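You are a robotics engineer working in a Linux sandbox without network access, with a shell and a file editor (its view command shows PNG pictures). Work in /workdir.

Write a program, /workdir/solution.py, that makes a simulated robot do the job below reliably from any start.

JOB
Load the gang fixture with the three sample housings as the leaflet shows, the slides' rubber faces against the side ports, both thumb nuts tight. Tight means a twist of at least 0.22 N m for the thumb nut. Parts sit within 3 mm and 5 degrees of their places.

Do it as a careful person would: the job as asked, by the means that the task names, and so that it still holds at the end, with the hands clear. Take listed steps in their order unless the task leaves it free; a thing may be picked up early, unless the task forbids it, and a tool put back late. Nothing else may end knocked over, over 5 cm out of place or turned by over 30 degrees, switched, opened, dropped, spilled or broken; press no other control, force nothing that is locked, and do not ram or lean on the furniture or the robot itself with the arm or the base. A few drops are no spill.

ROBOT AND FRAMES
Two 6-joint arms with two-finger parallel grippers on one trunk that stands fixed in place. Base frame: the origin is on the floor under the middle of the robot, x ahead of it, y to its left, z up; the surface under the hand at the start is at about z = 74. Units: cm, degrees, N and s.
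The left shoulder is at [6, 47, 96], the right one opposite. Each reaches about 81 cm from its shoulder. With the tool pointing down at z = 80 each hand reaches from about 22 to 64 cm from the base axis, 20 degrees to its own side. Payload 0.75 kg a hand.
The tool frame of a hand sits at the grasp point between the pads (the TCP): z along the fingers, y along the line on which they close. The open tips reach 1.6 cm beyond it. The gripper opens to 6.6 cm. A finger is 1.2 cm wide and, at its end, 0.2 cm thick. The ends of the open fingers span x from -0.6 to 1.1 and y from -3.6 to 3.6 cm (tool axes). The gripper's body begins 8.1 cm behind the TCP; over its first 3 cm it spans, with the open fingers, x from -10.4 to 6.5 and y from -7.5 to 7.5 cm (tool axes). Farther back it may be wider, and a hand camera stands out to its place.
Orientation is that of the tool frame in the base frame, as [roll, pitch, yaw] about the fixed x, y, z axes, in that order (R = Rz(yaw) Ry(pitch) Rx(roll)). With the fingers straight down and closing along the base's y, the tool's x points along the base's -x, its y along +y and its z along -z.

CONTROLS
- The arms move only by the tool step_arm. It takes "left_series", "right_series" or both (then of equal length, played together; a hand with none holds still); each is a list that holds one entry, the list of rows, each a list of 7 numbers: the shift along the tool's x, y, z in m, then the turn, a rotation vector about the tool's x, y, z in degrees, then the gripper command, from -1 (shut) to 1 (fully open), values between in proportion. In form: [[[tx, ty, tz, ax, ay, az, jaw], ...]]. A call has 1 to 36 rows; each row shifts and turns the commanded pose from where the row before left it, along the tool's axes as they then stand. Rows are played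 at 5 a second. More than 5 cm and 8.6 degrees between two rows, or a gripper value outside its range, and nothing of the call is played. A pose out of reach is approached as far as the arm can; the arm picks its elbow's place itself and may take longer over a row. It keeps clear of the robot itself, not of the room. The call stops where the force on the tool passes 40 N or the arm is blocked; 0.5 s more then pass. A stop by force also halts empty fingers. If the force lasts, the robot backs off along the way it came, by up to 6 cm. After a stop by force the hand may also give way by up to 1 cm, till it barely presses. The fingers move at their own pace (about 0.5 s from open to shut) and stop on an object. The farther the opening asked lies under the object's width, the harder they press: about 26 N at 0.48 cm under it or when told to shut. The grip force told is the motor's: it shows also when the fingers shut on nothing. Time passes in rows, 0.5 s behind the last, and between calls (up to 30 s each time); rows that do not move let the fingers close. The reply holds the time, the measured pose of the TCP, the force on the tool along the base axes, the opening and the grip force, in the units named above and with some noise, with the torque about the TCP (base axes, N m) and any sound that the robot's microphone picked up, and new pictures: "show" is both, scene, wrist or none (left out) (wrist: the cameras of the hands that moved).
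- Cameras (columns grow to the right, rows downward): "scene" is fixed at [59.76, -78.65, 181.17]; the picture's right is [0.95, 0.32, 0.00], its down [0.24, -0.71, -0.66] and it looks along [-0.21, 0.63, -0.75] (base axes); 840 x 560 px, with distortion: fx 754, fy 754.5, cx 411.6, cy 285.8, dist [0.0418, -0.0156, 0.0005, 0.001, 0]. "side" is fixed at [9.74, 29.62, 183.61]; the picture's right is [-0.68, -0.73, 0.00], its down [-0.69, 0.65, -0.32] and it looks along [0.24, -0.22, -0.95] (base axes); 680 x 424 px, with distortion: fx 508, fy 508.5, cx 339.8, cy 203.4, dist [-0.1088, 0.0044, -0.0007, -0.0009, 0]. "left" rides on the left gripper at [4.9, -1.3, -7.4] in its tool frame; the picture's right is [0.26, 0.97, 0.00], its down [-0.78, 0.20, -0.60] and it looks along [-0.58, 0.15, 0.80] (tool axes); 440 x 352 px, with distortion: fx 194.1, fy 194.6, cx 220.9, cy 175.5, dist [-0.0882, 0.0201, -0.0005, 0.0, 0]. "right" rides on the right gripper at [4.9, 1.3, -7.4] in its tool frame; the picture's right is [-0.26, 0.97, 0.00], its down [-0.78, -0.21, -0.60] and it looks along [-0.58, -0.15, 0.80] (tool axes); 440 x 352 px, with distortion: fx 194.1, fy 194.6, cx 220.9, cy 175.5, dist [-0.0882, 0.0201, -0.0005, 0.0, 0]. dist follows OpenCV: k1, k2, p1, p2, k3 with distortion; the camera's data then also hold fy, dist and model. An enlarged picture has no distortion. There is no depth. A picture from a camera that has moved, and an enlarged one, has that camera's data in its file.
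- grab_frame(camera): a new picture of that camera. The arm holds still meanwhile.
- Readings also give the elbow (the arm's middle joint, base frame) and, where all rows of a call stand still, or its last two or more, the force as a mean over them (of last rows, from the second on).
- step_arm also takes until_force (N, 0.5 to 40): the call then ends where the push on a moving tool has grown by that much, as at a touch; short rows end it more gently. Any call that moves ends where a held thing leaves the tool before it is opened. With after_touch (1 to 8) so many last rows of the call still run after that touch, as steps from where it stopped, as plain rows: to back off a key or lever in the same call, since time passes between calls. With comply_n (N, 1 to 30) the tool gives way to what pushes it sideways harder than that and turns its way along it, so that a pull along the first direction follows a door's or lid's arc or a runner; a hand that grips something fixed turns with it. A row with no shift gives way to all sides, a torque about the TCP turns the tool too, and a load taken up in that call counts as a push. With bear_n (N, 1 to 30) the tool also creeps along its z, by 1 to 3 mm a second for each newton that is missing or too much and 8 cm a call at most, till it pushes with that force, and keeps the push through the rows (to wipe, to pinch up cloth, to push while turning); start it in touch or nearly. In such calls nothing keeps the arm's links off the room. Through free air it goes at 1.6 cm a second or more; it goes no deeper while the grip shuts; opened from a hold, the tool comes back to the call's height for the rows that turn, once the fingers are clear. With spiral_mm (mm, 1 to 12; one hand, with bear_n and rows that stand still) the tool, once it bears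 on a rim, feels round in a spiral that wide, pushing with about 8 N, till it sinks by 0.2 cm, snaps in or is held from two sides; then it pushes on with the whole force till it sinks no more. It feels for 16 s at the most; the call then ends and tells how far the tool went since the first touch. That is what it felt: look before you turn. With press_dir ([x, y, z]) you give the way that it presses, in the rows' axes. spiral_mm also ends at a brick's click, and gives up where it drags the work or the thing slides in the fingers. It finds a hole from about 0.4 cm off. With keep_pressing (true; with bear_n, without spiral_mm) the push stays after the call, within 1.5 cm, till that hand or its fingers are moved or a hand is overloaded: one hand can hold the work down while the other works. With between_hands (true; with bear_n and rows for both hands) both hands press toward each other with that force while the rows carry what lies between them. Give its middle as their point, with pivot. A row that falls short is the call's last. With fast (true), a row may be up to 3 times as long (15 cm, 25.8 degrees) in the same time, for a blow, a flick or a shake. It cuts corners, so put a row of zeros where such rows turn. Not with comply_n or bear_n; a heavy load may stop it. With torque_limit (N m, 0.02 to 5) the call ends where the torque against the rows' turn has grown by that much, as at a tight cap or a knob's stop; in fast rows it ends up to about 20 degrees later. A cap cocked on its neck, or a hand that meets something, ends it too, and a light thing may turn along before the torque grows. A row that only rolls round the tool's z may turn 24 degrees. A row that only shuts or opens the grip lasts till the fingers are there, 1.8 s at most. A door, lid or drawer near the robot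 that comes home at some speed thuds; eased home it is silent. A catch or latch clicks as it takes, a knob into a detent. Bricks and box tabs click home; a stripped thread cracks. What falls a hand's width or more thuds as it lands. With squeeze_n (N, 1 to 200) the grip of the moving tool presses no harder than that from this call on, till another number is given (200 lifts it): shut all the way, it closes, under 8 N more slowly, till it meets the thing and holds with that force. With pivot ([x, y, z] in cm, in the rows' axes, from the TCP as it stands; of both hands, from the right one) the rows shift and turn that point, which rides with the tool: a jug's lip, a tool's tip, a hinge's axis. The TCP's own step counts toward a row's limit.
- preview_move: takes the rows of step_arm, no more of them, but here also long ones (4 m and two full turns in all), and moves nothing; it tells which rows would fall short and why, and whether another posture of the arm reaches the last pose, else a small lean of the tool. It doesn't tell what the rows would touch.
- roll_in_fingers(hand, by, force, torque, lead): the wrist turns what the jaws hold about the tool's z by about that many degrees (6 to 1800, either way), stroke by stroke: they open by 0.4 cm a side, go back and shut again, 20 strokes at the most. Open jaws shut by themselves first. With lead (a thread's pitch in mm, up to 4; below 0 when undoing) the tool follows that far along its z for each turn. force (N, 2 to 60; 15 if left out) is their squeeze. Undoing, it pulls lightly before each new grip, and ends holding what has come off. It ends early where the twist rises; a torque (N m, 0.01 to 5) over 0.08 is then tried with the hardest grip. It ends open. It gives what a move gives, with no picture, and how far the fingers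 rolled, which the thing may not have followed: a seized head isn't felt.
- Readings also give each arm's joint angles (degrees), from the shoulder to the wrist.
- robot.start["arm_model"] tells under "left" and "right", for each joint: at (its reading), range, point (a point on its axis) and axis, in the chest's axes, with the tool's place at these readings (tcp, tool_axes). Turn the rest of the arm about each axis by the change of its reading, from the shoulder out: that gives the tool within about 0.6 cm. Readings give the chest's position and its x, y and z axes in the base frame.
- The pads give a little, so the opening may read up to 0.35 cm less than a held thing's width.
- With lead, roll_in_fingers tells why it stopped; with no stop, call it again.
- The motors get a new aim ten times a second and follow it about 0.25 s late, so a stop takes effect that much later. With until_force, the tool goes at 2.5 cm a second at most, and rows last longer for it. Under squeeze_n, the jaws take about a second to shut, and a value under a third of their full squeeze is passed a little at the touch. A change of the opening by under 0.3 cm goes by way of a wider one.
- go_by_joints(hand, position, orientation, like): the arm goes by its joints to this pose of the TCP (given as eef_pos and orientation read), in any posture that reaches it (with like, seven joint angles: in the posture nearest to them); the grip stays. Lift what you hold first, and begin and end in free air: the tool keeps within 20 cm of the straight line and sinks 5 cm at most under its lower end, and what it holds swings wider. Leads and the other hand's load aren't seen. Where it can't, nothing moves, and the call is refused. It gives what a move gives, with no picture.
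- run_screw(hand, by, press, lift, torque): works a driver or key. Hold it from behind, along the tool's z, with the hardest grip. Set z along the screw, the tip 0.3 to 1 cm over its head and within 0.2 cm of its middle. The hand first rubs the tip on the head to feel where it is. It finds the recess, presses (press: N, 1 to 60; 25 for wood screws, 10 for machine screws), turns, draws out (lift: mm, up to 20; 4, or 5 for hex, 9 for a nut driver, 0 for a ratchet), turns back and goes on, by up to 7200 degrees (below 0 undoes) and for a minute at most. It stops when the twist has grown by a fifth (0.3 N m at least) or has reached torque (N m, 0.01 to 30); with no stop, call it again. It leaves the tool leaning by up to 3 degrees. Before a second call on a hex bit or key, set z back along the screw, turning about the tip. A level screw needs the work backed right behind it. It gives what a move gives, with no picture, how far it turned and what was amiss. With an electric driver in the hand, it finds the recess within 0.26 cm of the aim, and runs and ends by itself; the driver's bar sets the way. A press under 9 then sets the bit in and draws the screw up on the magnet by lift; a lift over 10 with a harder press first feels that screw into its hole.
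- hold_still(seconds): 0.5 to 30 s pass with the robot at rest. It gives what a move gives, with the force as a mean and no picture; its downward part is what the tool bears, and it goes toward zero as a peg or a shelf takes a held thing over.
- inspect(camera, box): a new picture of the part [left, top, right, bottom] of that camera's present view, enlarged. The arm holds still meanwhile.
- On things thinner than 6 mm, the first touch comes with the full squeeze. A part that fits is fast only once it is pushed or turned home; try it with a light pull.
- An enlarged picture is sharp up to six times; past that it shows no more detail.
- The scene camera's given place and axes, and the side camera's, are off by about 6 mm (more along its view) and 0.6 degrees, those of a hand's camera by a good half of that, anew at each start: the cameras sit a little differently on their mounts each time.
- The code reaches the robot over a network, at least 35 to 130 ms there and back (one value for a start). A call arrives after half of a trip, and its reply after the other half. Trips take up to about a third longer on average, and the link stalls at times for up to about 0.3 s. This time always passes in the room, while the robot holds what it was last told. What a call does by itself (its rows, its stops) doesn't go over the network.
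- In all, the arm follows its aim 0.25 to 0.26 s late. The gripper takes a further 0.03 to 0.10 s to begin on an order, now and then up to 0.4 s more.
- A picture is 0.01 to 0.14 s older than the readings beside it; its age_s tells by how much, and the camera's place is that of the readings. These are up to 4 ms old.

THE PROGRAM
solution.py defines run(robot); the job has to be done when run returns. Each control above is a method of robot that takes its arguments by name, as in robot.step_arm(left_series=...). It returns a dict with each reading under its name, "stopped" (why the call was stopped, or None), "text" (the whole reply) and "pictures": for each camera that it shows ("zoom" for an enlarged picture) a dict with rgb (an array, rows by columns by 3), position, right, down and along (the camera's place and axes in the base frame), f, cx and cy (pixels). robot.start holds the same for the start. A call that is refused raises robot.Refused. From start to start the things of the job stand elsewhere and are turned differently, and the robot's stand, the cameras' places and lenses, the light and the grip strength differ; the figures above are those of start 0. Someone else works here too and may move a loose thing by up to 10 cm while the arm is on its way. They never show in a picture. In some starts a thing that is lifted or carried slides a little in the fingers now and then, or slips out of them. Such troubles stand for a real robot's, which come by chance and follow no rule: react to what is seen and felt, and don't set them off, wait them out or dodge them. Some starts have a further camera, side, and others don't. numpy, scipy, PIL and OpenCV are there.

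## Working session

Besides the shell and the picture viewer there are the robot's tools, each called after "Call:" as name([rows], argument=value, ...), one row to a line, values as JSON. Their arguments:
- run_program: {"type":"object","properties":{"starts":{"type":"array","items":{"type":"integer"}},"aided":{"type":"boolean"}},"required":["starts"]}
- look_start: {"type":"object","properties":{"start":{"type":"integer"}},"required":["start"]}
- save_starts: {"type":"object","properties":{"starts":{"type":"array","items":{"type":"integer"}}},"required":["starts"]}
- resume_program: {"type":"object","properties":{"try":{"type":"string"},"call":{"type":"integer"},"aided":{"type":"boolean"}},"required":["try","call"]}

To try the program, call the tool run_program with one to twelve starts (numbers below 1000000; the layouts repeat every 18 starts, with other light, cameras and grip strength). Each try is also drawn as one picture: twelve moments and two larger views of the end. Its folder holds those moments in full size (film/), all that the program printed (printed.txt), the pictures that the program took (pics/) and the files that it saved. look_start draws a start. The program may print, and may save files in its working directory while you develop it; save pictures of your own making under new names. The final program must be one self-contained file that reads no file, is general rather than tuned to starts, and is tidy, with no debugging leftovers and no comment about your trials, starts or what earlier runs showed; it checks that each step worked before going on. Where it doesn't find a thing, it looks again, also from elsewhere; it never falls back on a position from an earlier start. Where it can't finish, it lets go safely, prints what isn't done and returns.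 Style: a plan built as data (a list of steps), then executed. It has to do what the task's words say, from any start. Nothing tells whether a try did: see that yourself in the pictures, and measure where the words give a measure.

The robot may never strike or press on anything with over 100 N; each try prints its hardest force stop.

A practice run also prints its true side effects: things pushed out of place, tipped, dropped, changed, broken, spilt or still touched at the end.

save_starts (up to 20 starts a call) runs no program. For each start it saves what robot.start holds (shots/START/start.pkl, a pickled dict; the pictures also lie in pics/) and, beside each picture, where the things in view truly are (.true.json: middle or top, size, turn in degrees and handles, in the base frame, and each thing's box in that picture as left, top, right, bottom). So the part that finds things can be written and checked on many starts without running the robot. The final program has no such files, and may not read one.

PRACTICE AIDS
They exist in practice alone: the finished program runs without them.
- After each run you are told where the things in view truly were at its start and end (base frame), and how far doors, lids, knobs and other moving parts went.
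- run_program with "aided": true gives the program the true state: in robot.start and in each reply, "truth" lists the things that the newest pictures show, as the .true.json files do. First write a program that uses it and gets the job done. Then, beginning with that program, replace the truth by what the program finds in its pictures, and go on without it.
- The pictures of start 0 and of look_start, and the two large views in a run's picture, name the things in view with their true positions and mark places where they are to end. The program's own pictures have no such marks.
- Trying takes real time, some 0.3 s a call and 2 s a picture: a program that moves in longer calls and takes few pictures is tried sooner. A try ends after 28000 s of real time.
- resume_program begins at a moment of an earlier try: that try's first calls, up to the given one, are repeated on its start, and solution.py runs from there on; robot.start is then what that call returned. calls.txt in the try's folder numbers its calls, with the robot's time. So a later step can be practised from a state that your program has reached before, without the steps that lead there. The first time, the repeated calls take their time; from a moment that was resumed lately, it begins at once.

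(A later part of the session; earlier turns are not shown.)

```bash
cd /workdir && cat src/h_bench.py src/i_moves.py
```

```text
# ---------------------------------------------------------------- the bench as the robot knows it

SHELF_EDGE = 53
WALLS = Bulk([box_corners((-60, 45), (61, 70), (0, 90)), box_corners((-60, -12.5), (SHELF_EDGE, 70), (0, 90))])
UNSURVEYED = Bulk([box_corners((-26, 45), (-66, 60), (0, 15)),
                   np.vstack([box_corners((9, 45), (-45, 45), (0,)), box_corners((24, 45), (-45, 45), (27,))])])
ROBOT_PLATE = Bulk([box_corners((-20, 17.8), (-65, 65), (77, 83.6))])


INVENTORY = {HOUSING: 3, SLIDE: 3, BAR: 1, LEAFLET: 1, SLEEVE: 3, NIPPLE: 3, NUT: 2, NIPPLE_HOLDER: 1}


class Thing:
    def __init__(self, kind, T):
        self.kind, self.T, self.missing, self.unsure, self.mishaps = kind, T, False, False, 0
        self.held = self.grip = self.seat = self.wrench = None

    def lost(self, why):
        """Note that the thing's place is no longer known; gives the trouble to raise."""
        if self.seat and self.seat.thing is self:
            self.seat.thing = None
        self.held, self.seat, self.missing = None, None, True
        return Trouble(f"a {self.kind.name} {why}")

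    @property
    def middle(self):
        return apply(self.T, self.kind.shape.middle)

    @property
    def corners(self):
        return apply(self.T, self.kind.shape.corners)


class Bench:
    """Keeps track of the things, and moves the hands among them to look."""

    def __init__(self, robot):
        self.hands = [Hand(robot, side) for side in ("left", "right")]
        self.things, self.views, self.surveyed = [Thing(FIXTURE, pose())], [], False
        self.random = np.random.default_rng(1)

    def all(self, kind):
        return [thing for thing in self.things if thing.kind is kind]

    def bulk(self, without=()):
        return sum((thing.kind.shape.bulk.at(thing.T) for thing in self.things
                    if thing not in without and not thing.missing), Bulk())

    def room(self):
        return WALLS + ROBOT_PLATE.at(self.hands[0].base())

    def terrain(self, without=(), unknown=True):
        bulk = self.bulk(without) + self.room()
        return Terrain(bulk + UNSURVEYED if unknown and not self.surveyed else bulk)

    def expose(self, views, without=()):
        """Give the views their cameras' true places, and all that may hide something in them."""
        others = self.bulk(without)
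        for view in views:
            tool = view.hand.true_pose(view.q)
            view.T, view.blockers = tool @ view.hand.mount, view.hand.fingers(view.width).at(tool) + others
        return views

    def travel(self, hand, goal):
        """Take a hand through free air to these joint readings, after the other hand has made room."""
        for other in self.hands:
            if other is not hand and abs(other.q - other.rest).max() > 8:
                self.travel_alone(other, other.rest)
        self.travel_alone(hand, goal)

    def travel_alone(self, hand, goal):
        if not hand.in_step:
            hand.synchronise()
        hand.follow(find_route(hand, goal, self.terrain([hand.load])), 3.6)

    def viewpoints(self, hand, lowest):
        """Some random joint readings, with their tool poses, at which the hand looks down from free air."""
        q = self.random.uniform([-75, 2, 30, -55, 22, -130], [75, 55, 120, 55, 112, 130], (20000, 6))
        tools = hand.true_pose(q)
        cameras = tools @ hand.mount
        keep = (abs(tools[:, 2, 3] - lowest - 5) < 5) & (tools[:, 2, 2] < -0.6) & (cameras[:, 2, 2] < -0.55)
        keep &= (abs(tools[:, 1, 3]) < 45) & (tools[:, 0, 3] > -32) & (q < hand.HIGH).all(1)
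        keep[keep] = self.terrain().gaps(tools[keep], gripper(hand.sign, hand.OPEN).body, 2)[0] > 3
        return q[keep], tools[keep]

    def calibrate(self, hand):
        """Look at the fixture from several sides till the arm's true kinematics are known."""
        if hand is not self.hands[0]:
            hand.stand = self.hands[0].base()
        views, failures, centre = [], 0, 3 * UP
        for _ in range(24):
            q, tools = self.viewpoints(hand, 28 if len(hand.sightings) < 2 else 20)
            shown = hand.would_see(tools, FIXTURE.probes(pose())[0] * (1.0 if hand.sightings else 1.6)).mean(1)
            J = hand.slopes(q, centre) / np.repeat([0.06, 0.15], 3)[:, None]
            gains = np.linalg.slogdet(np.eye(6) + J @ hand.doubt @ np.swapaxes(J, 1, 2))[1] * bool(hand.sightings)
            gains += 8 * shown - 0.1 * np.linalg.norm(tools[:, :3, 3] - centre, axis=1) - abs(q - hand.q).max(1) / 120
            self.travel(hand, q[gains.argmax()])
            views.append(hand.snap())
            if len(views) == 1:
                hand.learn_mount(views)
            hand.table_colour = table_colour(self.expose(views, self.things))
            if hand.sightings:
                fit = fit_shape(views[-1:], FIXTURE.shape, pose(), hand.spread(hand.q, centre), centre, tries=150)
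            else:
                fit = self.first_sighting(views[-1], centre)
            log(hand.side, "calibration view", hand.q, fit.share, fit.count)
            if fit.share > 0.55 and fit.count > 150:
                hand.sight(views[-1], fit)
                failures = 0
            elif (failures := failures + 1) % 3 == 0:
                hand.sightings = []
                hand.calibrate()
            if len(hand.sightings) == 7:
                hand.learn_mount(views)
                hand.calibrate()
                hand.keep_elbow_within(SHELF_EDGE - 5.5)
                self.views += views
                return
        raise Trouble(f"the {hand.side} camera does not find the fixture")

    def first_sighting(self, view, centre):
        """Search a whole picture for the fixture: roughly by its dark nests, then by its edges."""
        places = grid([[-20, -25], [20, 25]], 1.0)
        place = places[Evidence(NEST_BLOCK, pose(), [view]).rate(pose(places)).argmax()]
        ray, spread = unit(place + centre - view.eye), np.diag([1, 1, 1, 2, 2, 3.0]) ** 2
        spread[:3, :3] += 4 * np.outer(ray, ray)
        fits = [fit_shape([view], FIXTURE.shape, pose(start), spread, start + centre, tries=200)
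                for start in place + grid([[-6, -7.5], [7, 8]], 3.0)]
        return max(fits, key=lambda fit: fit.share * (fit.count > 150))

    def scan(self, hand, area, count, earlier=()):
        """Take pictures of an area of the table, each of what the ones before have shown least."""
        points = grid(area, max(1.5, np.ptp(area, axis=0).max() / 18))
        points[:, 2] = self.terrain(unknown=False).heights(points) + 1
        points = points[points[:, 2] < (14 if self.surveyed else 2.5)]
        views, tried = list(earlier), np.zeros(len(points))
        for _ in range(count):
            seen = sum(view.sees(points) * nearness(view.eye, points) for view in self.expose(views))
            q, tools = (part[:600] for part in self.viewpoints(hand, 19))
            shown = hand.would_see(tools, points) * nearness((tools @ hand.mount)[:, None, :3, 3], points)
            best = (shown @ np.exp(-seen - tried) * (1 - abs(q - hand.q).max(1) / 600)).argmax()
            self.travel(hand, q[best])
            views.append(hand.snap())
            tried += shown[best] / 2
        return views[len(earlier):]

    def survey(self):
        """Look over the table, again and from elsewhere if need be, till all things on it are known."""
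        for needed in (0.7, 0.65, 0.6):
            for hand in self.hands:
                half = np.array([[-24.0, -10], [24, 50]]) * [1, -hand.sign]
                self.views += self.scan(hand, np.sort(half, axis=0), 5, self.views)
            for kind, count in INVENTORY.items():
                area = [[10, -20], [32, 20]] if kind is LEAFLET else WORK_AREA
                while len(self.all(kind)) < count:
                    score, T = recognise(kind, area, self.expose(self.views), self.bulk())
                    if score < needed:
                        break
                    self.things.append(Thing(kind, T))
            missing = [kind for kind, count in INVENTORY.items() if len(self.all(kind)) < count]
            if not missing:
                break
        if any(kind.grips for kind in missing):
            raise Trouble("not all found: " + ", ".join(kind.name for kind in missing))
        for slide in self.all(SLIDE):
            self.find_rubber(slide, self.views)
        slides = np.array([slide.T for slide in self.all(SLIDE)])
        self.things.append(Thing(SLIDE_HOLDER, pose(slides[:, :3, 3].mean(0) * [1, 1, 0], slides[0, :3, :3])))
        self.surveyed = True

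    def search(self, thing):
        """Look for a missing thing in ever wider areas around its last known place."""
        kind, views, last = thing.kind, [], thing.middle
        hands = sorted(self.hands, key=lambda hand: norm(apply(hand.base(), hand.shoulder) - last))
        others = self.bulk(self.all(HOLDERS.get(kind)))
        for radius, counts, needed in ((8, (2, 0), 0.9), (14, (2, 2), 0.85), (28, (4, 3), 0.8), (99, (5, 5), 0.72)):
            area = np.clip([last[:2] - radius, last[:2] + radius], *WORK_AREA)
            for hand, count in zip(hands, counts):
                views += self.scan(hand, area, 0 if hand.load else count, views)
            found = [recognise(kind, area, self.expose(views), others, enough=np.inf)]
            if found[0][0] < needed:
                found += [recognise(kind, area, views, others, level, np.inf) for level in self.ledges(kind, area)]
                likely = [thing.T] + [T for score, T in found[:2] if score > 0.2 and kind.size > 5]
                found += [recognise_aslant(kind, T, views) for T in likely]
            score, T = max(found, key=lambda pair: pair[0])
            log("   search", kind.name, radius, [round(pair[0], 2) for pair in found], None if T is None else T[:3, 2:].T.ravel())
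            if score > needed:
                thing.T, thing.missing = T, False
                thing.unsure = kind.size < 5 or kind is SLIDE and not self.find_rubber(thing, views, ends=2)
                return
        raise Trouble(f"a {kind.name} is not to be found")

    def ledges(self, kind, area):
        """The heights of the flat tops in an area that a thing may have fallen on, and on which it would show."""
        heights = self.terrain().heights(grid(area, 0.5))
        levels = (PLATE,) if kind is NUT else (PLATE, FLOOR, 3.2)
        return [level for level in levels if (abs(heights - level) < 0.4).sum() > 30]

    def find_rubber(self, slide, views, ends=1):
        """Turn a slide's pose so that its rubber lies where the views show it; says whether they do show it."""
        self.expose(views, [slide])
        poses = [slide.T @ end @ pose(R=rot_z(yaw)) for end in (pose(), end_over(10.6))[:ends] for yaw in (0, 180)]
        shown = np.array([rubber_shown(T, views) for T in poses])
        slide.T = poses[(np.minimum(shown, 0.6) + 0.3 * np.maximum(shown, 0) + [0.1 * T[2, 2] for T in poses]).argmax()]
        log("   rubber", shown, slide.T[:3, :3:2].T.ravel())
        return shown.max() > 0.3

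    def look_for_rubber(self, slide):
        """Look at a standing slide from both sides, to see on which face and at which end its rubber is."""
        views = []
        for face in (slide.T, slide.T @ pose(R=rot_z(180))):
            spot, choices = apply(face, RUBBER), []
            for hand in self.hands:
                q, tools = self.viewpoints(hand, 17)
                eyes = (tools @ hand.mount)[:, :3, 3]
                merits = hand.would_see(tools, slide.corners).mean(1) * nearness(eyes, spot[0]) * (unit(spot[0] - eyes) @ face[:3, 0])
                choices.append((merits.max(), hand, q[merits.argmax()]))
            _, hand, q = max(choices, key=lambda choice: choice[0])
            self.travel(hand, q)
            views.append(hand.snap())
            if self.find_rubber(slide, views, ends=2):
                break
        slide.unsure = False


# ---------------------------------------------------------------- seats, and the way of a thing to its seat

class Seat:
    """A place for a thing, on the fixture or on the thing in another seat.

    entry is how high the thing is when it begins to enter, and marks are its points that have to be in line then.
    lead is how far toward +x it had best go on the lower and on the upper part of its way down, and lean
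    by how many degrees its foot is best swung that way for the last slot.
    """

    def __init__(self, name, kind, offset, entry, under=None, marks=((0, 0, 0),), lead=(0, 0), lean=0):
        self.name, self.kind, self.offset, self.entry, self.under = name, kind, pose(offset), entry, under
        self.marks, self.lead, self.lean = np.array(marks, float), lead, lean
        self.entered, self.thing = min(0.77, entry - 0.05), None

    @property
    def T(self):
        if self.under is None:
            return self.offset
        return (self.under.thing or self.under).T @ self.offset

    def way(self, tool, height):
        """The pose of the tool, given as it will be in the end, when the thing is still so high over its place."""
        tool = shifted(tool, np.interp(height, (4.5, 6.5), self.lead) * X + height * UP)
        lean = self.lean * np.interp(height, (0.6, 1.8, 3.2, 4.2), (0, -1, -1, 0))
        return twisted(tool, np.r_[0, 0, 0, lean * Y], apply(self.T, self.entry * UP))


def fixture_seats():
    seats = []
    for name, y in zip(("left", "middle", "right"), NESTS):
        nest = Seat(f"{name} housing", HOUSING, (-1.5, y, FLOOR), 1.75, marks=(-4 * X, 6 * X), lead=(-0.1, -0.1))
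        port = Seat(f"{name} sleeve", SLEEVE, PORT - 0.84 * UP, 0.84, nest)
        seats += [nest, Seat(f"{name} slide", SLIDE, (6.65, y, FLOOR), 8.95, lead=(-0.1, 0.1), lean=3), port,
                  Seat(f"{name} nipple", NIPPLE, 0.64 * UP, 1.21, port)]
    seats.append(Seat("bar", BAR, (PORT_X, 0, PLATE + 11.03), 2.25, marks=np.outer(STUDS, Y)))
    seats += [Seat(f"{name} nut", NUT, (PORT_X, y, STUD_TOP - 0.2), 0.2) for name, y in zip(("left", "right"), STUDS)]
    return {seat.name: seat for seat in seats}


class Stop:
    """Where a thing may be brought, a seat or a place on the table, and what its further way would cost.

    With a sweep, the thing is not let go of there, but drawn that far over the table as a rake.
    """

    def __init__(self, T, seat=None, onward=0.0, sweep=None):
        self.T, self.seat, self.onward, self.sweep = T, seat, onward, sweep
        self.rise = 0.7 + (seat.entry if seat else 2.5 * (T[2, 3] > 0.3))


def stop_costs(hand, kind, grips, stops, terrain):
    """The cost of each grip at each stop, with the thing turned in the best of its equal ways."""
    poses, rises = np.array([stop.T for stop in stops]), np.array([stop.rise for stop in stops])
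    costs = grip_costs(hand, kind, grips, poses, rises, terrain).min(1)
    swept = [k for k, stop in enumerate(stops) if stop.sweep is not None]
    for share in (0.5, 1) if swept else ():
        further = shifted(poses[swept], [share * stops[k].sweep for k in swept])
        costs[swept] = np.maximum(costs[swept], grip_costs(hand, kind, grips, further, rises[swept], terrain).min(1))
    return np.where(np.outer([bool(stop.seat) for stop in stops], [grip.loose for grip in grips]), np.inf, costs)


def rake_stops(hands, thing, terrain):
    """Ways to push a small thing over the table, with an upright slide, to or toward where it can be gripped."""
    kind, middle, stops = thing.kind, thing.middle * (X + Y), []
    outline, foot = (thing.corners - middle) * (X + Y), grid([[-1, -2.6], [1.1, 2.7]], 0.4)
    ways = (circle(36) * np.arange(5, 27, 3)[:, None, None]).reshape(-1, 3)
    ways = ways[terrain.gaps(pose(middle + np.linspace(0 * ways, ways, 24)), 0.6 * outline, 0)[0].min(0) > -0.05]
    if not len(ways):
        return []
    ends, apart = [Stop(pose(middle + way)) for way in ways], np.linalg.norm(ways[:, None] - ways, axis=2)
    costs = np.min([stop_costs(hand, kind, kind.grips, ends, terrain).min(1) for hand in hands], 0)
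    costs = np.minimum(costs, 6 + (np.minimum(costs, 99) + 0.7 * apart).min(1))
    for way, cost in zip(ways, (apart < 3.3) @ costs / (apart < 3.3).sum(1)):
        for skew, aside, flip in box_corners(both_ways(0, 10, 20), both_ways(0, 0.7, 1.3), (0, 180)):
            R = rot_z(heading(way) + skew)
            T = pose(middle + R @ [(outline @ R[:, 0]).min() - 1.3, aside, 0.7], R @ rot_z(flip))
            adrift = abs(0.7 * np.radians(skew) * norm(way) + aside)
            if adrift < 2 and terrain.gaps(shifted(T, np.linspace(0 * way, way, 24)), foot, 0)[0].min() > 0:
                stops.append(Stop(T, onward=2 * cost + 0.15 * norm(way) + abs(aside) + adrift ** 2, sweep=way + 0.7 * unit(way)))
    return sorted(stops, key=lambda stop: stop.onward)[:600]


def table_stops(kind, things, terrain):
    """Free places for such things to stand upright, or, if one of them does not, also to lie on their side."""
    fallen = any(thing.T[2, 2] < 0.9 for thing in things)
    rests = kind.rests[:1] + [rest for rest in kind.rests[1:3] if fallen and abs(rest[2, 2]) < 0.5]
    return [Stop(T) for rest in rests for T in free_places(kind, rest, terrain, 900 // max(len(kind.symmetries), 2))]


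def rate_stops(hands, kind, goals, relays, terrain):
    """Work out what it costs to get from each relay stop, by further ones if need be, to one of the goals."""
    stops = goals + relays
    costs = np.hstack([stop_costs(hand, kind, kind.grips, stops, terrain) for hand in hands])
    tolls = np.array([6 + 2 * (kind is SLIDE and not stop.seat) for stop in relays])
    onward = np.r_[[stop.onward for stop in goals], tolls * np.inf]
    for _ in range(3):
        onward[len(goals):] = tolls + (costs + (costs + onward[:, None]).min(0)).min(1)[len(goals):]
    for stop, cost in zip(stops, onward):
        stop.onward = cost
    return [stop for stop in stops if np.isfinite(stop.onward)]


class Carry:
    """The easiest way for a hand to bring a thing to one of these stops."""

    def __init__(self, hand, thing, stops, terrain):
        self.hand, self.thing, self.cost, kind = hand, thing, np.inf, thing.kind
        if thing.held is None:
            grips = kind.grips
            first = grip_costs(hand, kind, grips, [thing.T], [Stop(thing.T, thing.seat).rise], terrain)[0]
            first += np.random.default_rng(thing.mishaps).uniform(0, thing.mishaps, first.shape)
        else:
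            grips, first = [thing.grip], np.array([[0 if hand.load is thing else np.inf]])
        usable = np.nonzero(np.isfinite(first.min(0)))[0]
        if len(usable) and stops:
            costs = stop_costs(hand, kind, [grips[g] for g in usable], stops, terrain)
            costs += first.min(0)[usable] + [[stop.onward] for stop in stops]
            stop, g = np.unravel_index(costs.argmin(), costs.shape)
            self.cost, self.stop, self.grip = costs.min(), stops[stop], grips[usable[g]]
            self.pick = thing.T @ kind.symmetries[first[:, usable[g]].argmin()] @ self.grip.T
            last = grip_costs(hand, kind, [self.grip], [self.stop.T], [self.stop.rise], terrain)
            self.target = self.stop.T @ kind.symmetries[last.argmin()]
```

```bash
cd /workdir && cat src/e_arm.py src/f_hand.py src/g_plan.py
```

```text
# ---------------------------------------------------------------- the arms

class Trouble(Exception):
    """A step did not go as it should."""


class Linkage:
    """An arm's kinematics. The joints are: swing, shoulder, elbow, forearm roll, wrist pitch, tool roll.

    `stand` is the pose of the robot's base frame. The readings are off from the truth; `errors` holds the
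    present estimate of that: six joint offsets, a twist of the arm's base and a twist of its tool.
    """

    UPPER, FORE, HAND, CRANK = 30.594, 30.0, 19.97, 11.31
    LOW = np.array([-120, -1, 22, -150, 16, -170])
    HIGH = np.array([120, 67, 150, 150, 122, 170])
    DOUBT = np.r_[[2.5] * 6, 4, 4, 0.6, 0.3, 0.3, 3, [0.12] * 3, [0.4] * 3]

    def __init__(self, side):
        self.side, self.sign = side, (-1 if side == "left" else 1)
        self.shoulder = np.array([6.0, -47.0 * self.sign, 96.0])
        self.stand = pose([-50, -8, -74])
        self.errors, self.doubt = np.zeros(18), np.diag(self.DOUBT ** 2)

    def read_pose(self, q):
        """The tool pose that the robot reads at these joint readings."""
        q = np.moveaxis(q, -1, 0)
        swing = rot_z(q[0])
        upper, fore = swing @ rot_y(q[1] + self.CRANK), swing @ rot_y(q[1] + q[2])
        R = fore @ rot_z(q[3]) @ rot_y(q[4]) @ rot_z(q[5])
        return pose(self.shoulder + (self.UPPER * upper + self.FORE * fore + self.HAND * R)[..., 2], R)

    def solve(self, T):
        wrist = T[..., :3, 3] - self.HAND * T[..., :3, 2] - self.shoulder
        span = np.linalg.norm(wrist, axis=-1)
        bend = np.arccos(np.clip((span ** 2 - self.UPPER ** 2 - self.FORE ** 2) / (2 * self.UPPER * self.FORE), -1, 1))
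        lean = np.arccos(wrist[..., 2] / span) - np.arctan2(np.sin(bend), self.UPPER / self.FORE + np.cos(bend))
        swing, lean, bend = np.degrees([np.arctan2(wrist[..., 1], wrist[..., 0]), lean, bend])
        M = rot_y(-lean - bend) @ rot_z(-swing) @ T[..., :3, :3]
        hand = np.degrees([np.arctan2(M[..., 1, 2], M[..., 0, 2]), np.arccos(np.clip(M[..., 2, 2], -1, 1)),
                           np.arctan2(M[..., 2, 1], -M[..., 2, 0])])
        return np.stack([swing, lean - self.CRANK, bend + self.CRANK, *hand], -1)

    def ends(self, errors):
        return self.stand @ twisted(pose(), errors[6:12], self.shoulder), twisted(pose(), errors[12:], np.zeros(3))

    def base(self):
        return shifted(self.stand, self.errors[6:9])

    def keep_elbow_within(self, y):
        """Limit the swing so that the elbow goes no farther to the left than this."""
        room = (y - apply(self.base(), self.shoulder)[1]) / self.UPPER
        if room < 1:
            self.HIGH = np.r_[np.degrees(np.arcsin(room)) - self.errors[0], self.HIGH[1:]]

    def true_pose(self, q, errors=None):
        errors = self.errors if errors is None else errors
        base, tool = self.ends(errors)
        return base @ self.read_pose(q + errors[:6]) @ tool

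    def joints(self, T):
        """The joint readings at which the tool truly has these poses, and how many degrees the limits leave."""
        base, tool = self.ends(self.errors)
        q = self.solve(inverse(base) @ T @ inverse(tool)) - self.errors[:6]
        return q, np.minimum(q - self.LOW, self.HIGH - q).min(-1)

    def slopes(self, q, centre):
        """How each of the errors twists the tool about the centre."""
        D = np.array([self.true_pose(q, self.errors + 0.01 * e) for e in np.eye(18)]) @ inverse(self.true_pose(q))
        twists = np.concatenate([(D @ np.r_[centre, 1])[..., :3] - centre, np.degrees(D[..., [2, 0, 1], [1, 2, 0]])], -1)
        return np.moveaxis(twists, 0, -1) / 0.01


class Arm(Linkage):
    """Moves one arm. Friction gives most joints a dead band, which the aim has to cross before they follow."""

    OPEN = 6.6
    COARSE = np.array([0.16, 0.3, 0.45, 0, 0, 0.35])

    def __init__(self, robot, side):
        super().__init__(side)
        self.robot, self.opening = robot, self.OPEN
        self.sag, self.slack = np.array([0, -0.6, -0.3, 0, 0, 0]), np.zeros(6)
        self.take(robot.start)
        self.lose_step()

    def take(self, reply):
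        """Joint readings, sharpened by the finer reading of the tool's place."""
        angles = np.delete(reply[self.side + "_joint angles"], 2) * [self.sign, 1, 1, self.sign, 1, self.sign]
        places = self.read_pose(angles + np.vstack([np.zeros(6), 0.01 * np.eye(6)]))[:, :3, 3]
        J = (places[1:] - places[0]).T / 0.01
        self.q = angles + J.T @ np.linalg.solve(J @ J.T + 0.02 * np.eye(3), reply[self.side + "_eef_pos"] - places[0])
        self.reply, self.width, self.upthrust = reply, reply[self.side + "_width"], reply[self.side + "_contact_force"][2]

    @property
    def tool(self):
        return self.true_pose(self.q)

    def bands(self, q):
        reach = norm((self.read_pose(q)[:3, 3] - self.shoulder)[:2])
        return np.array([0.26, 0.0135 * reach, 0.36, 0.03, 0.03, 0.2])

    def play(self, aims, **options):
        """Send the aim through these joint readings, one row each."""
        poses, jaw = self.read_pose(np.array(aims)), float(np.clip(self.opening / 3.3 - 1, -1, 1))
        for first in range(0, len(poses), 36):
            rows = []
            for T in poses[first:first + 36]:
                step, self.command = inverse(self.command) @ T, T
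                rows.append([*np.r_[step[:3, 3] / 100, turn_of(step[:3, :3])].round(8).tolist(), jaw])
            self.take(self.robot.step_arm(**{self.side + "_series": [rows]}, **options))
            if self.reply["stopped"]:
                self.lose_step()
                raise Trouble(f"the {self.side} arm was stopped: {self.reply['stopped']}")
        self.aim = aims[-1]

    def lose_step(self):
        """Note that the robot has changed its aim by itself, to about where the arm is."""
        self.aim, self.slack = self.q + self.sag, np.zeros(6)
        self.command, self.in_step = self.read_pose(self.aim), False

    def synchronise(self):
        """Set the robot's own aim to a known pose; in free air only."""
        self.aim, self.slack = np.clip(self.q + self.sag, self.LOW, self.HIGH), np.zeros(6)
        self.command = self.read_pose(self.aim)
        angles = Rotation.from_matrix(self.command[:3, :3]).as_euler("xyz", degrees=True)
        self.take(self.robot.go_by_joints(hand=self.side, position=self.command[:3, 3].tolist(), orientation=angles.tolist(),
                                          like=list(self.reply[self.side + "_joint angles"])))
        self.in_step = True

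    def paced(self, way, pace):
        """Joint readings along the way, at most pace cm apart, with a gentle start and end."""
        way = np.asarray(way)
        dense = np.vstack([np.linspace(a, b, 12, endpoint=False) for a, b in zip(way, way[1:])] + [way[-1]])
        poses = self.read_pose(dense)
        turns = np.linalg.norm(np.diff(poses[:, :3, :3], axis=0), axis=(1, 2)) * np.degrees(0.5 ** 0.5)
        rows = np.maximum(np.linalg.norm(np.diff(poses[:, :3, 3], axis=0), axis=1) / pace, turns / min(6.5, 4 * pace))
        rows = np.r_[0, np.cumsum(rows + 1e-9)]
        count = int(rows[-1] + 1) + 2 * (rows[-1] > 0.8)
        speeds = np.minimum(np.minimum(np.arange(count) + 1, count - np.arange(count)) / 2, 1)
        return np.stack([np.interp(np.cumsum(speeds) / speeds.sum() * rows[-1], rows, joint) for joint in dense.T], 1)

    def follow(self, way, pace=3.0, free=True, **options):
        """Move the joints themselves, not only their aim, through these readings."""
        way = np.array([self.q, *way])
        moving = np.ptp(way, axis=0) > 0
        aims, last = [], self.q
        for q in self.paced(way, pace):
            self.slack, last = np.clip(self.slack + (q - last) / 0.15, -1, 1), q
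            aims.append(np.where(moving, q + self.sag + self.slack * self.bands(q), self.aim))
        self.play(aims, **options)
        if free:
            self.sag = self.sag + 0.65 * moving * np.clip(way[-1] - self.q, -0.8, 0.8)

    def in_reach(self, T, tip):
        """The pose T, leaned about the tip by the little that may be needed to reach it."""
        point = apply(T, tip)
        axis = unit(np.cross(T[:3, 2], point - apply(self.base(), self.shoulder)))
        leans = np.arange(0, 4, 0.2)
        poses = np.array([twisted(T, np.r_[0, 0, 0, lean * axis], point) for lean in leans])
        return poses[(np.minimum(self.joints(poses)[1], 0.5) - 0.5 * leans).argmax()]

    def glide(self, T, tip, pace=1.0, **options):
        """Take a point of the tool straight to where it lies in pose T.

        Sticky joints that have little to do are left as they are, and the wrist makes up for them.
        """
        start = self.tool
        twist = twist_between(start, self.in_reach(T, tip), apply(start, tip))
        shares = np.linspace(0, 1, 2 + int(norm(twist[:3])))[1:]
        poses = np.array([twisted(start, share * twist, apply(start, tip)) for share in shares])
        way, spare = self.joints(poses)
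        if spare[-1] < -3:
            raise Trouble(f"the {self.side} arm does not reach that far")
        still = abs(way - self.q).max(0) < self.COARSE
        way[:, still] = self.q[still]
        for q, goal in zip(way, poses):
            places = (self.true_pose(q + np.vstack([np.zeros(6), 0.1 * np.eye(6)[3:5]])) @ np.r_[tip, 1])[:, :2]
            J = (places[1:] - places[0]).T / 0.1
            q[3:5] += J.T @ np.linalg.solve(J @ J.T + 0.002 * np.eye(2), apply(goal, tip)[:2] - places[0])
        self.follow(way, pace, **options)

    def miss(self, T, tip):
        return apply(T, tip) - apply(self.tool, tip)

    def sink(self, T, tip):
        """Glide down to a pose, and go on where the joints stop short of it."""
        for _ in range(3):
            self.glide(T, tip, 0.7)
            short = -self.miss(T, tip)[2]
            if short < 0.17:
                break
            log("      short", short, self.upthrust)
            if short > 0.6 and self.upthrust > 12:
                self.relax()
                raise Trouble(f"the {self.side} hand has met something")

    def relax(self, press=0.0):
        """Take back the aim, so that the hand presses on nothing, or just as if it had so much farther to sink."""
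        self.slack, aim = np.zeros(6), self.q + self.sag + [0, press, 0, 0, -press, 0]
        self.play([(self.aim + aim) / 2, aim])

    def roll(self, angle, rows, **options):
        """Turn the last joint alone to this reading."""
        self.play(np.linspace(self.aim, np.r_[self.aim[:5], angle], rows + 1)[1:], **options)

    def set_opening(self, width):
        self.opening = width
        self.play([self.aim])


class Hand(Arm):
    """An arm with its gripper and its camera, which calibrates itself on sightings of the fixture."""

    def __init__(self, robot, side):
        super().__init__(robot, side)
        self.lens = View(robot.grab_frame(camera=side)["pictures"][side])
        self.mount = self.nominal = inverse(self.read_pose(self.q)) @ self.lens.T
        self.sightings, self.table_colour, self.load = [], None, None
        self.rest = np.array([-15.0, 2, 90, 0, 88, -15])

    def fingers(self, width):
        return gripper(self.sign, round(width, 1)).fingers

    def holds(self):
        return self.load is not None and self.width > self.load.grip.width - 0.6

    def outline(self):
        """Points on the gripper and its load, in the tool frame."""
        shape = gripper(self.sign, round(max(self.width, self.opening), 1))
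        load = [apply(self.load.held, self.load.kind.surface)] if self.load else []
        return np.vstack([shape.tips[::3], shape.body, *load])

    def would_see(self, tools, points):
        """Which points the camera shows, past the open fingers, at each of these tool poses."""
        self.lens.T, self.lens.blockers = self.mount, self.fingers(self.OPEN)
        local = apply_each(inverse(tools), points)
        return self.lens.sees(local.reshape(-1, 3), 12).reshape(local.shape[:-1])

    def snap(self, points=None):
        """A new picture, enlarged around the points if any are given."""
        if points is None:
            view = View(self.robot.grab_frame(camera=self.side)["pictures"][self.side])
        else:
            self.lens.T, size = self.tool @ self.mount, self.lens.size
            pixels = np.clip(self.lens.project(points), 0, size)
            half = size / 2 * np.clip(1.1 * (np.ptp(pixels, axis=0) / size).max(), 1 / 6, 1)
            middle = np.clip((pixels.min(0) + pixels.max(0)) / 2, half, size - half)
            box = np.r_[middle - half, middle + half].round().astype(int).tolist()
            view = View(self.robot.inspect(camera=self.side, box=box)["pictures"]["zoom"])
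        self.q = self.solve(view.T @ inverse(self.nominal))
        view.hand, view.q, view.width = self, self.q, self.width
        return view

    def learn_mount(self, views):
        """Find the camera's true place on the gripper from where the pictures show the open fingers."""
        for view in views:
            view.T, view.blockers = self.nominal, Bulk()
        fit = fit_shape(views, finger_shape(), pose(), [0.2, 0.15, 0.35, 0.15, 0.15, 0.15], self.nominal[:3, 3])
        self.mount = inverse(fit.T) @ self.nominal

    def wobble(self, q, centre):
        """Covariance, as a twist about the centre, of the play in the arm that no calibration explains."""
        J = self.slopes(q, centre)
        return J * np.r_[0.03, 0.06, 0.06, 0.1, 0.1, 0.1, [0.0] * 6, [0.015] * 3, [0.04] * 3] ** 2 @ J.T

    def spread(self, q, centre):
        """Covariance of where the camera shows a thing that stands at the centre."""
        J = self.slopes(q, centre)
        return J @ self.doubt @ J.T + self.wobble(q, centre)

    def sight(self, view, fit):
        """Learn from a fit of the fixture in one picture."""
        noise = np.linalg.inv(fit.information + 1e-3 * np.eye(6)) + self.wobble(view.q, fit.centre)
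        self.sightings.append((view.q, inverse(fit.T) @ view.T, fit.centre, np.linalg.inv(noise)))
        self.calibrate()

    def calibrate(self):
        slopes = [self.slopes(q, centre) for q, _, centre, _ in self.sightings]
        for rounds in range(5):
            information = np.diag(self.DOUBT ** -2)
            pull = -information @ self.errors
            for J, (q, camera, centre, weight) in zip(slopes, self.sightings):
                miss = twist_between(self.true_pose(q) @ self.mount, camera, centre)
                weight = weight / (1 + (rounds > 1) * (miss @ weight @ miss) / 20)
                information, pull = information + J.T @ weight @ J, pull + J.T @ weight @ miss
            self.doubt = np.linalg.inv(information)
            self.errors = self.errors + self.doubt @ pull


# ---------------------------------------------------------------- planning

class Terrain:
    """Height maps of all that stands in the way, widened by about 0.1, 0.7 and 1.9 cm."""

    CELL, LOW, SIZE = 0.2, np.array([-60.0, -66.0]), np.array([520, 690])

    def __init__(self, bulk):
        heights = np.zeros(self.SIZE, np.float32)
        for planes, middle, radius in zip(bulk.planes, bulk.middles, bulk.radii):
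            (i, j), (k, m) = self.cells(middle - radius - 0.3), self.cells(middle + radius + 0.3) + 1
            x, y = (self.LOW[axis] + self.CELL * np.arange(*span) for axis, span in enumerate(((i, k), (j, m))))
            top, bottom = np.full((k - i, m - j), np.inf), np.full((k - i, m - j), -np.inf)
            for a, b, c, d in np.unique(planes, axis=0):
                level = (0.1 * np.hypot(a, b) - a * x[:, None] - b * y - d) / (c + 1e-9)
                top, bottom = (np.minimum(top, level), bottom) if c + 1e-9 > 0 else (top, np.maximum(bottom, level))
            heights[i:k, j:m] = np.maximum(heights[i:k, j:m], np.where(top > bottom, top, 0))
        disc = (np.hypot(*np.mgrid[-3:4, -3:4]) < 3.3).astype(np.uint8)
        self.maps = [heights, cv2.dilate(heights, disc), cv2.dilate(heights, disc, iterations=3)]

    def cells(self, points):
        return np.clip((points[..., :2] - self.LOW) / self.CELL + 0.5, 0, self.SIZE - 1).astype(int)

    def heights(self, points):
        return self.maps[0][tuple(np.moveaxis(self.cells(points), -1, 0))]

    def gaps(self, poses, points, *widenings):
        """For each widening, how high the points are above the terrain at each pose."""
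        if poses.size * len(points) > 1e7:
            return np.concatenate([self.gaps(part, points, *widenings) for part in np.array_split(poses, 2)], 1)
        points = apply_each(poses, points)
        cells = self.cells(points) @ [self.SIZE[1], 1]
        return [(points[..., 2] - self.maps[k].ravel()[cells]).min(-1) for k in widenings]

    def crowding(self, tools, shape):
        """A cost for how near the gripper comes to things at these poses; infinite where it touches."""
        costs = np.full(len(tools), np.inf)
        free = self.gaps(tools, shape.corners, 0)[0] > -0.02
        tips, near_tips = self.gaps(tools[free], shape.tips, 0, 1)
        body, near_body = self.gaps(tools[free], shape.body, 1, 2)
        costs[free] = np.where((tips > -0.02) & (body > 0.45), 0.5 * (near_tips < -0.02) + np.clip(1.5 - near_body, 0, 1.5), np.inf)
        return costs


def grip_costs(hand, kind, grips, poses, rises, terrain):
    """How hard it is to have a thing in the hand at these poses, by pose, symmetry and grip."""
    tools = np.array(poses)[:, None, None] @ kind.symmetries[:, None] @ np.array([grip.T for grip in grips])
    costs, widths = np.full(tools.shape[:3], np.inf), np.array([round(grip.width + PLAY, 1) for grip in grips])
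    upright = tools[..., 2, 2] < -0.45
    costs[upright] = reach_costs(hand, tools[upright], np.array(rises)[np.nonzero(upright)[0], None])
    for width in set(widths):
        chosen = np.isfinite(costs) & (widths == width)
        costs[chosen] += terrain.crowding(tools[chosen], gripper(hand.sign, width))
    return costs + [grip.cost / 2 for grip in grips]


def reach_costs(hand, tools, rise):
    """How hard it is for the arm to come straight down to these tool poses."""
    q, spare = hand.joints(tools)
    spare = np.minimum(spare, hand.joints(shifted(tools, rise * UP))[1])
    tilt = np.degrees(np.arccos(np.clip(-tools[..., 2, 2], -1, 1)))
    costs = (tilt / 30) ** 2 + 2.5 * np.exp(-np.maximum(spare, 0) / 7) + (q[..., 3] / 70) ** 2 + (q[..., 5] / 150) ** 2
    return np.where(spare > 0, costs, np.inf)


def free_places(kind, rest, terrain, count):
    """Some poses in which a thing could be set down on the table for a while."""
    yaws = np.arange(0, 360 / len(kind.symmetries) if rest[2, 2] ** 2 > 0.9 else 360, 15)
    spots = grid([[-22, -40], [12, 41]], 1.5)
    poses = pose(spots[:, None], rot_z(yaws)).reshape(-1, 4, 4) @ rest
    outline = thinned(apply(inverse(rest), apply(rest, kind.surface) * [1, 1, 0]), 1.5)
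    order = np.random.default_rng(0).exponential(size=len(poses)) * (1 + (poses[:, 1, 3] / 15) ** 2)
    poses = poses[np.argsort(order)[:8 * count]]
    free = (terrain.gaps(poses, outline, 2)[0] > -0.05) & (apply_each(poses, outline)[..., 0].min(1) > -23.5)
    return poses[free][:count]


def find_route(hand, goal, terrain):
    """A way in joint space to the goal that arches over all that stands between."""
    start, points = hand.q, hand.outline()
    share = np.linspace(0, 1, 13 + int(abs(goal - start).max() / 1.5))[:, None]
    line, arch = start + (goal - start) * share ** 2 * (3 - 2 * share), 4 * share * (1 - share)
    lifts = np.outer([2, 5, 9, 14, 20, 28, 38], [0, -1, 0, 0, 1, 0])
    detours = np.random.default_rng(0).normal([0, -25, 20, 0, 5, 0], [20, 15, 20, 15, 20, 30], (60, 6))
    for bends in (lifts, detours):
        ways = np.clip(line + arch * bends[:, None], np.minimum(hand.LOW, line), np.maximum(hand.HIGH, line))
        tight, wide = terrain.gaps(hand.true_pose(ways), points, 0, 2)
        free = (tight >= np.minimum(0.5, tight[:, [0, -1]].min(1, keepdims=True) - 0.05)).all(1)
        costs = (np.clip(2.5 - wide, 0, 2.5) * arch[:, 0]).mean(1) * 150 + np.linalg.norm(bends, axis=1)
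        if free.any():
            return ways[np.where(free, costs, np.inf).argmin()][1:]
    raise Trouble(f"no free way for the {hand.side} arm")
```

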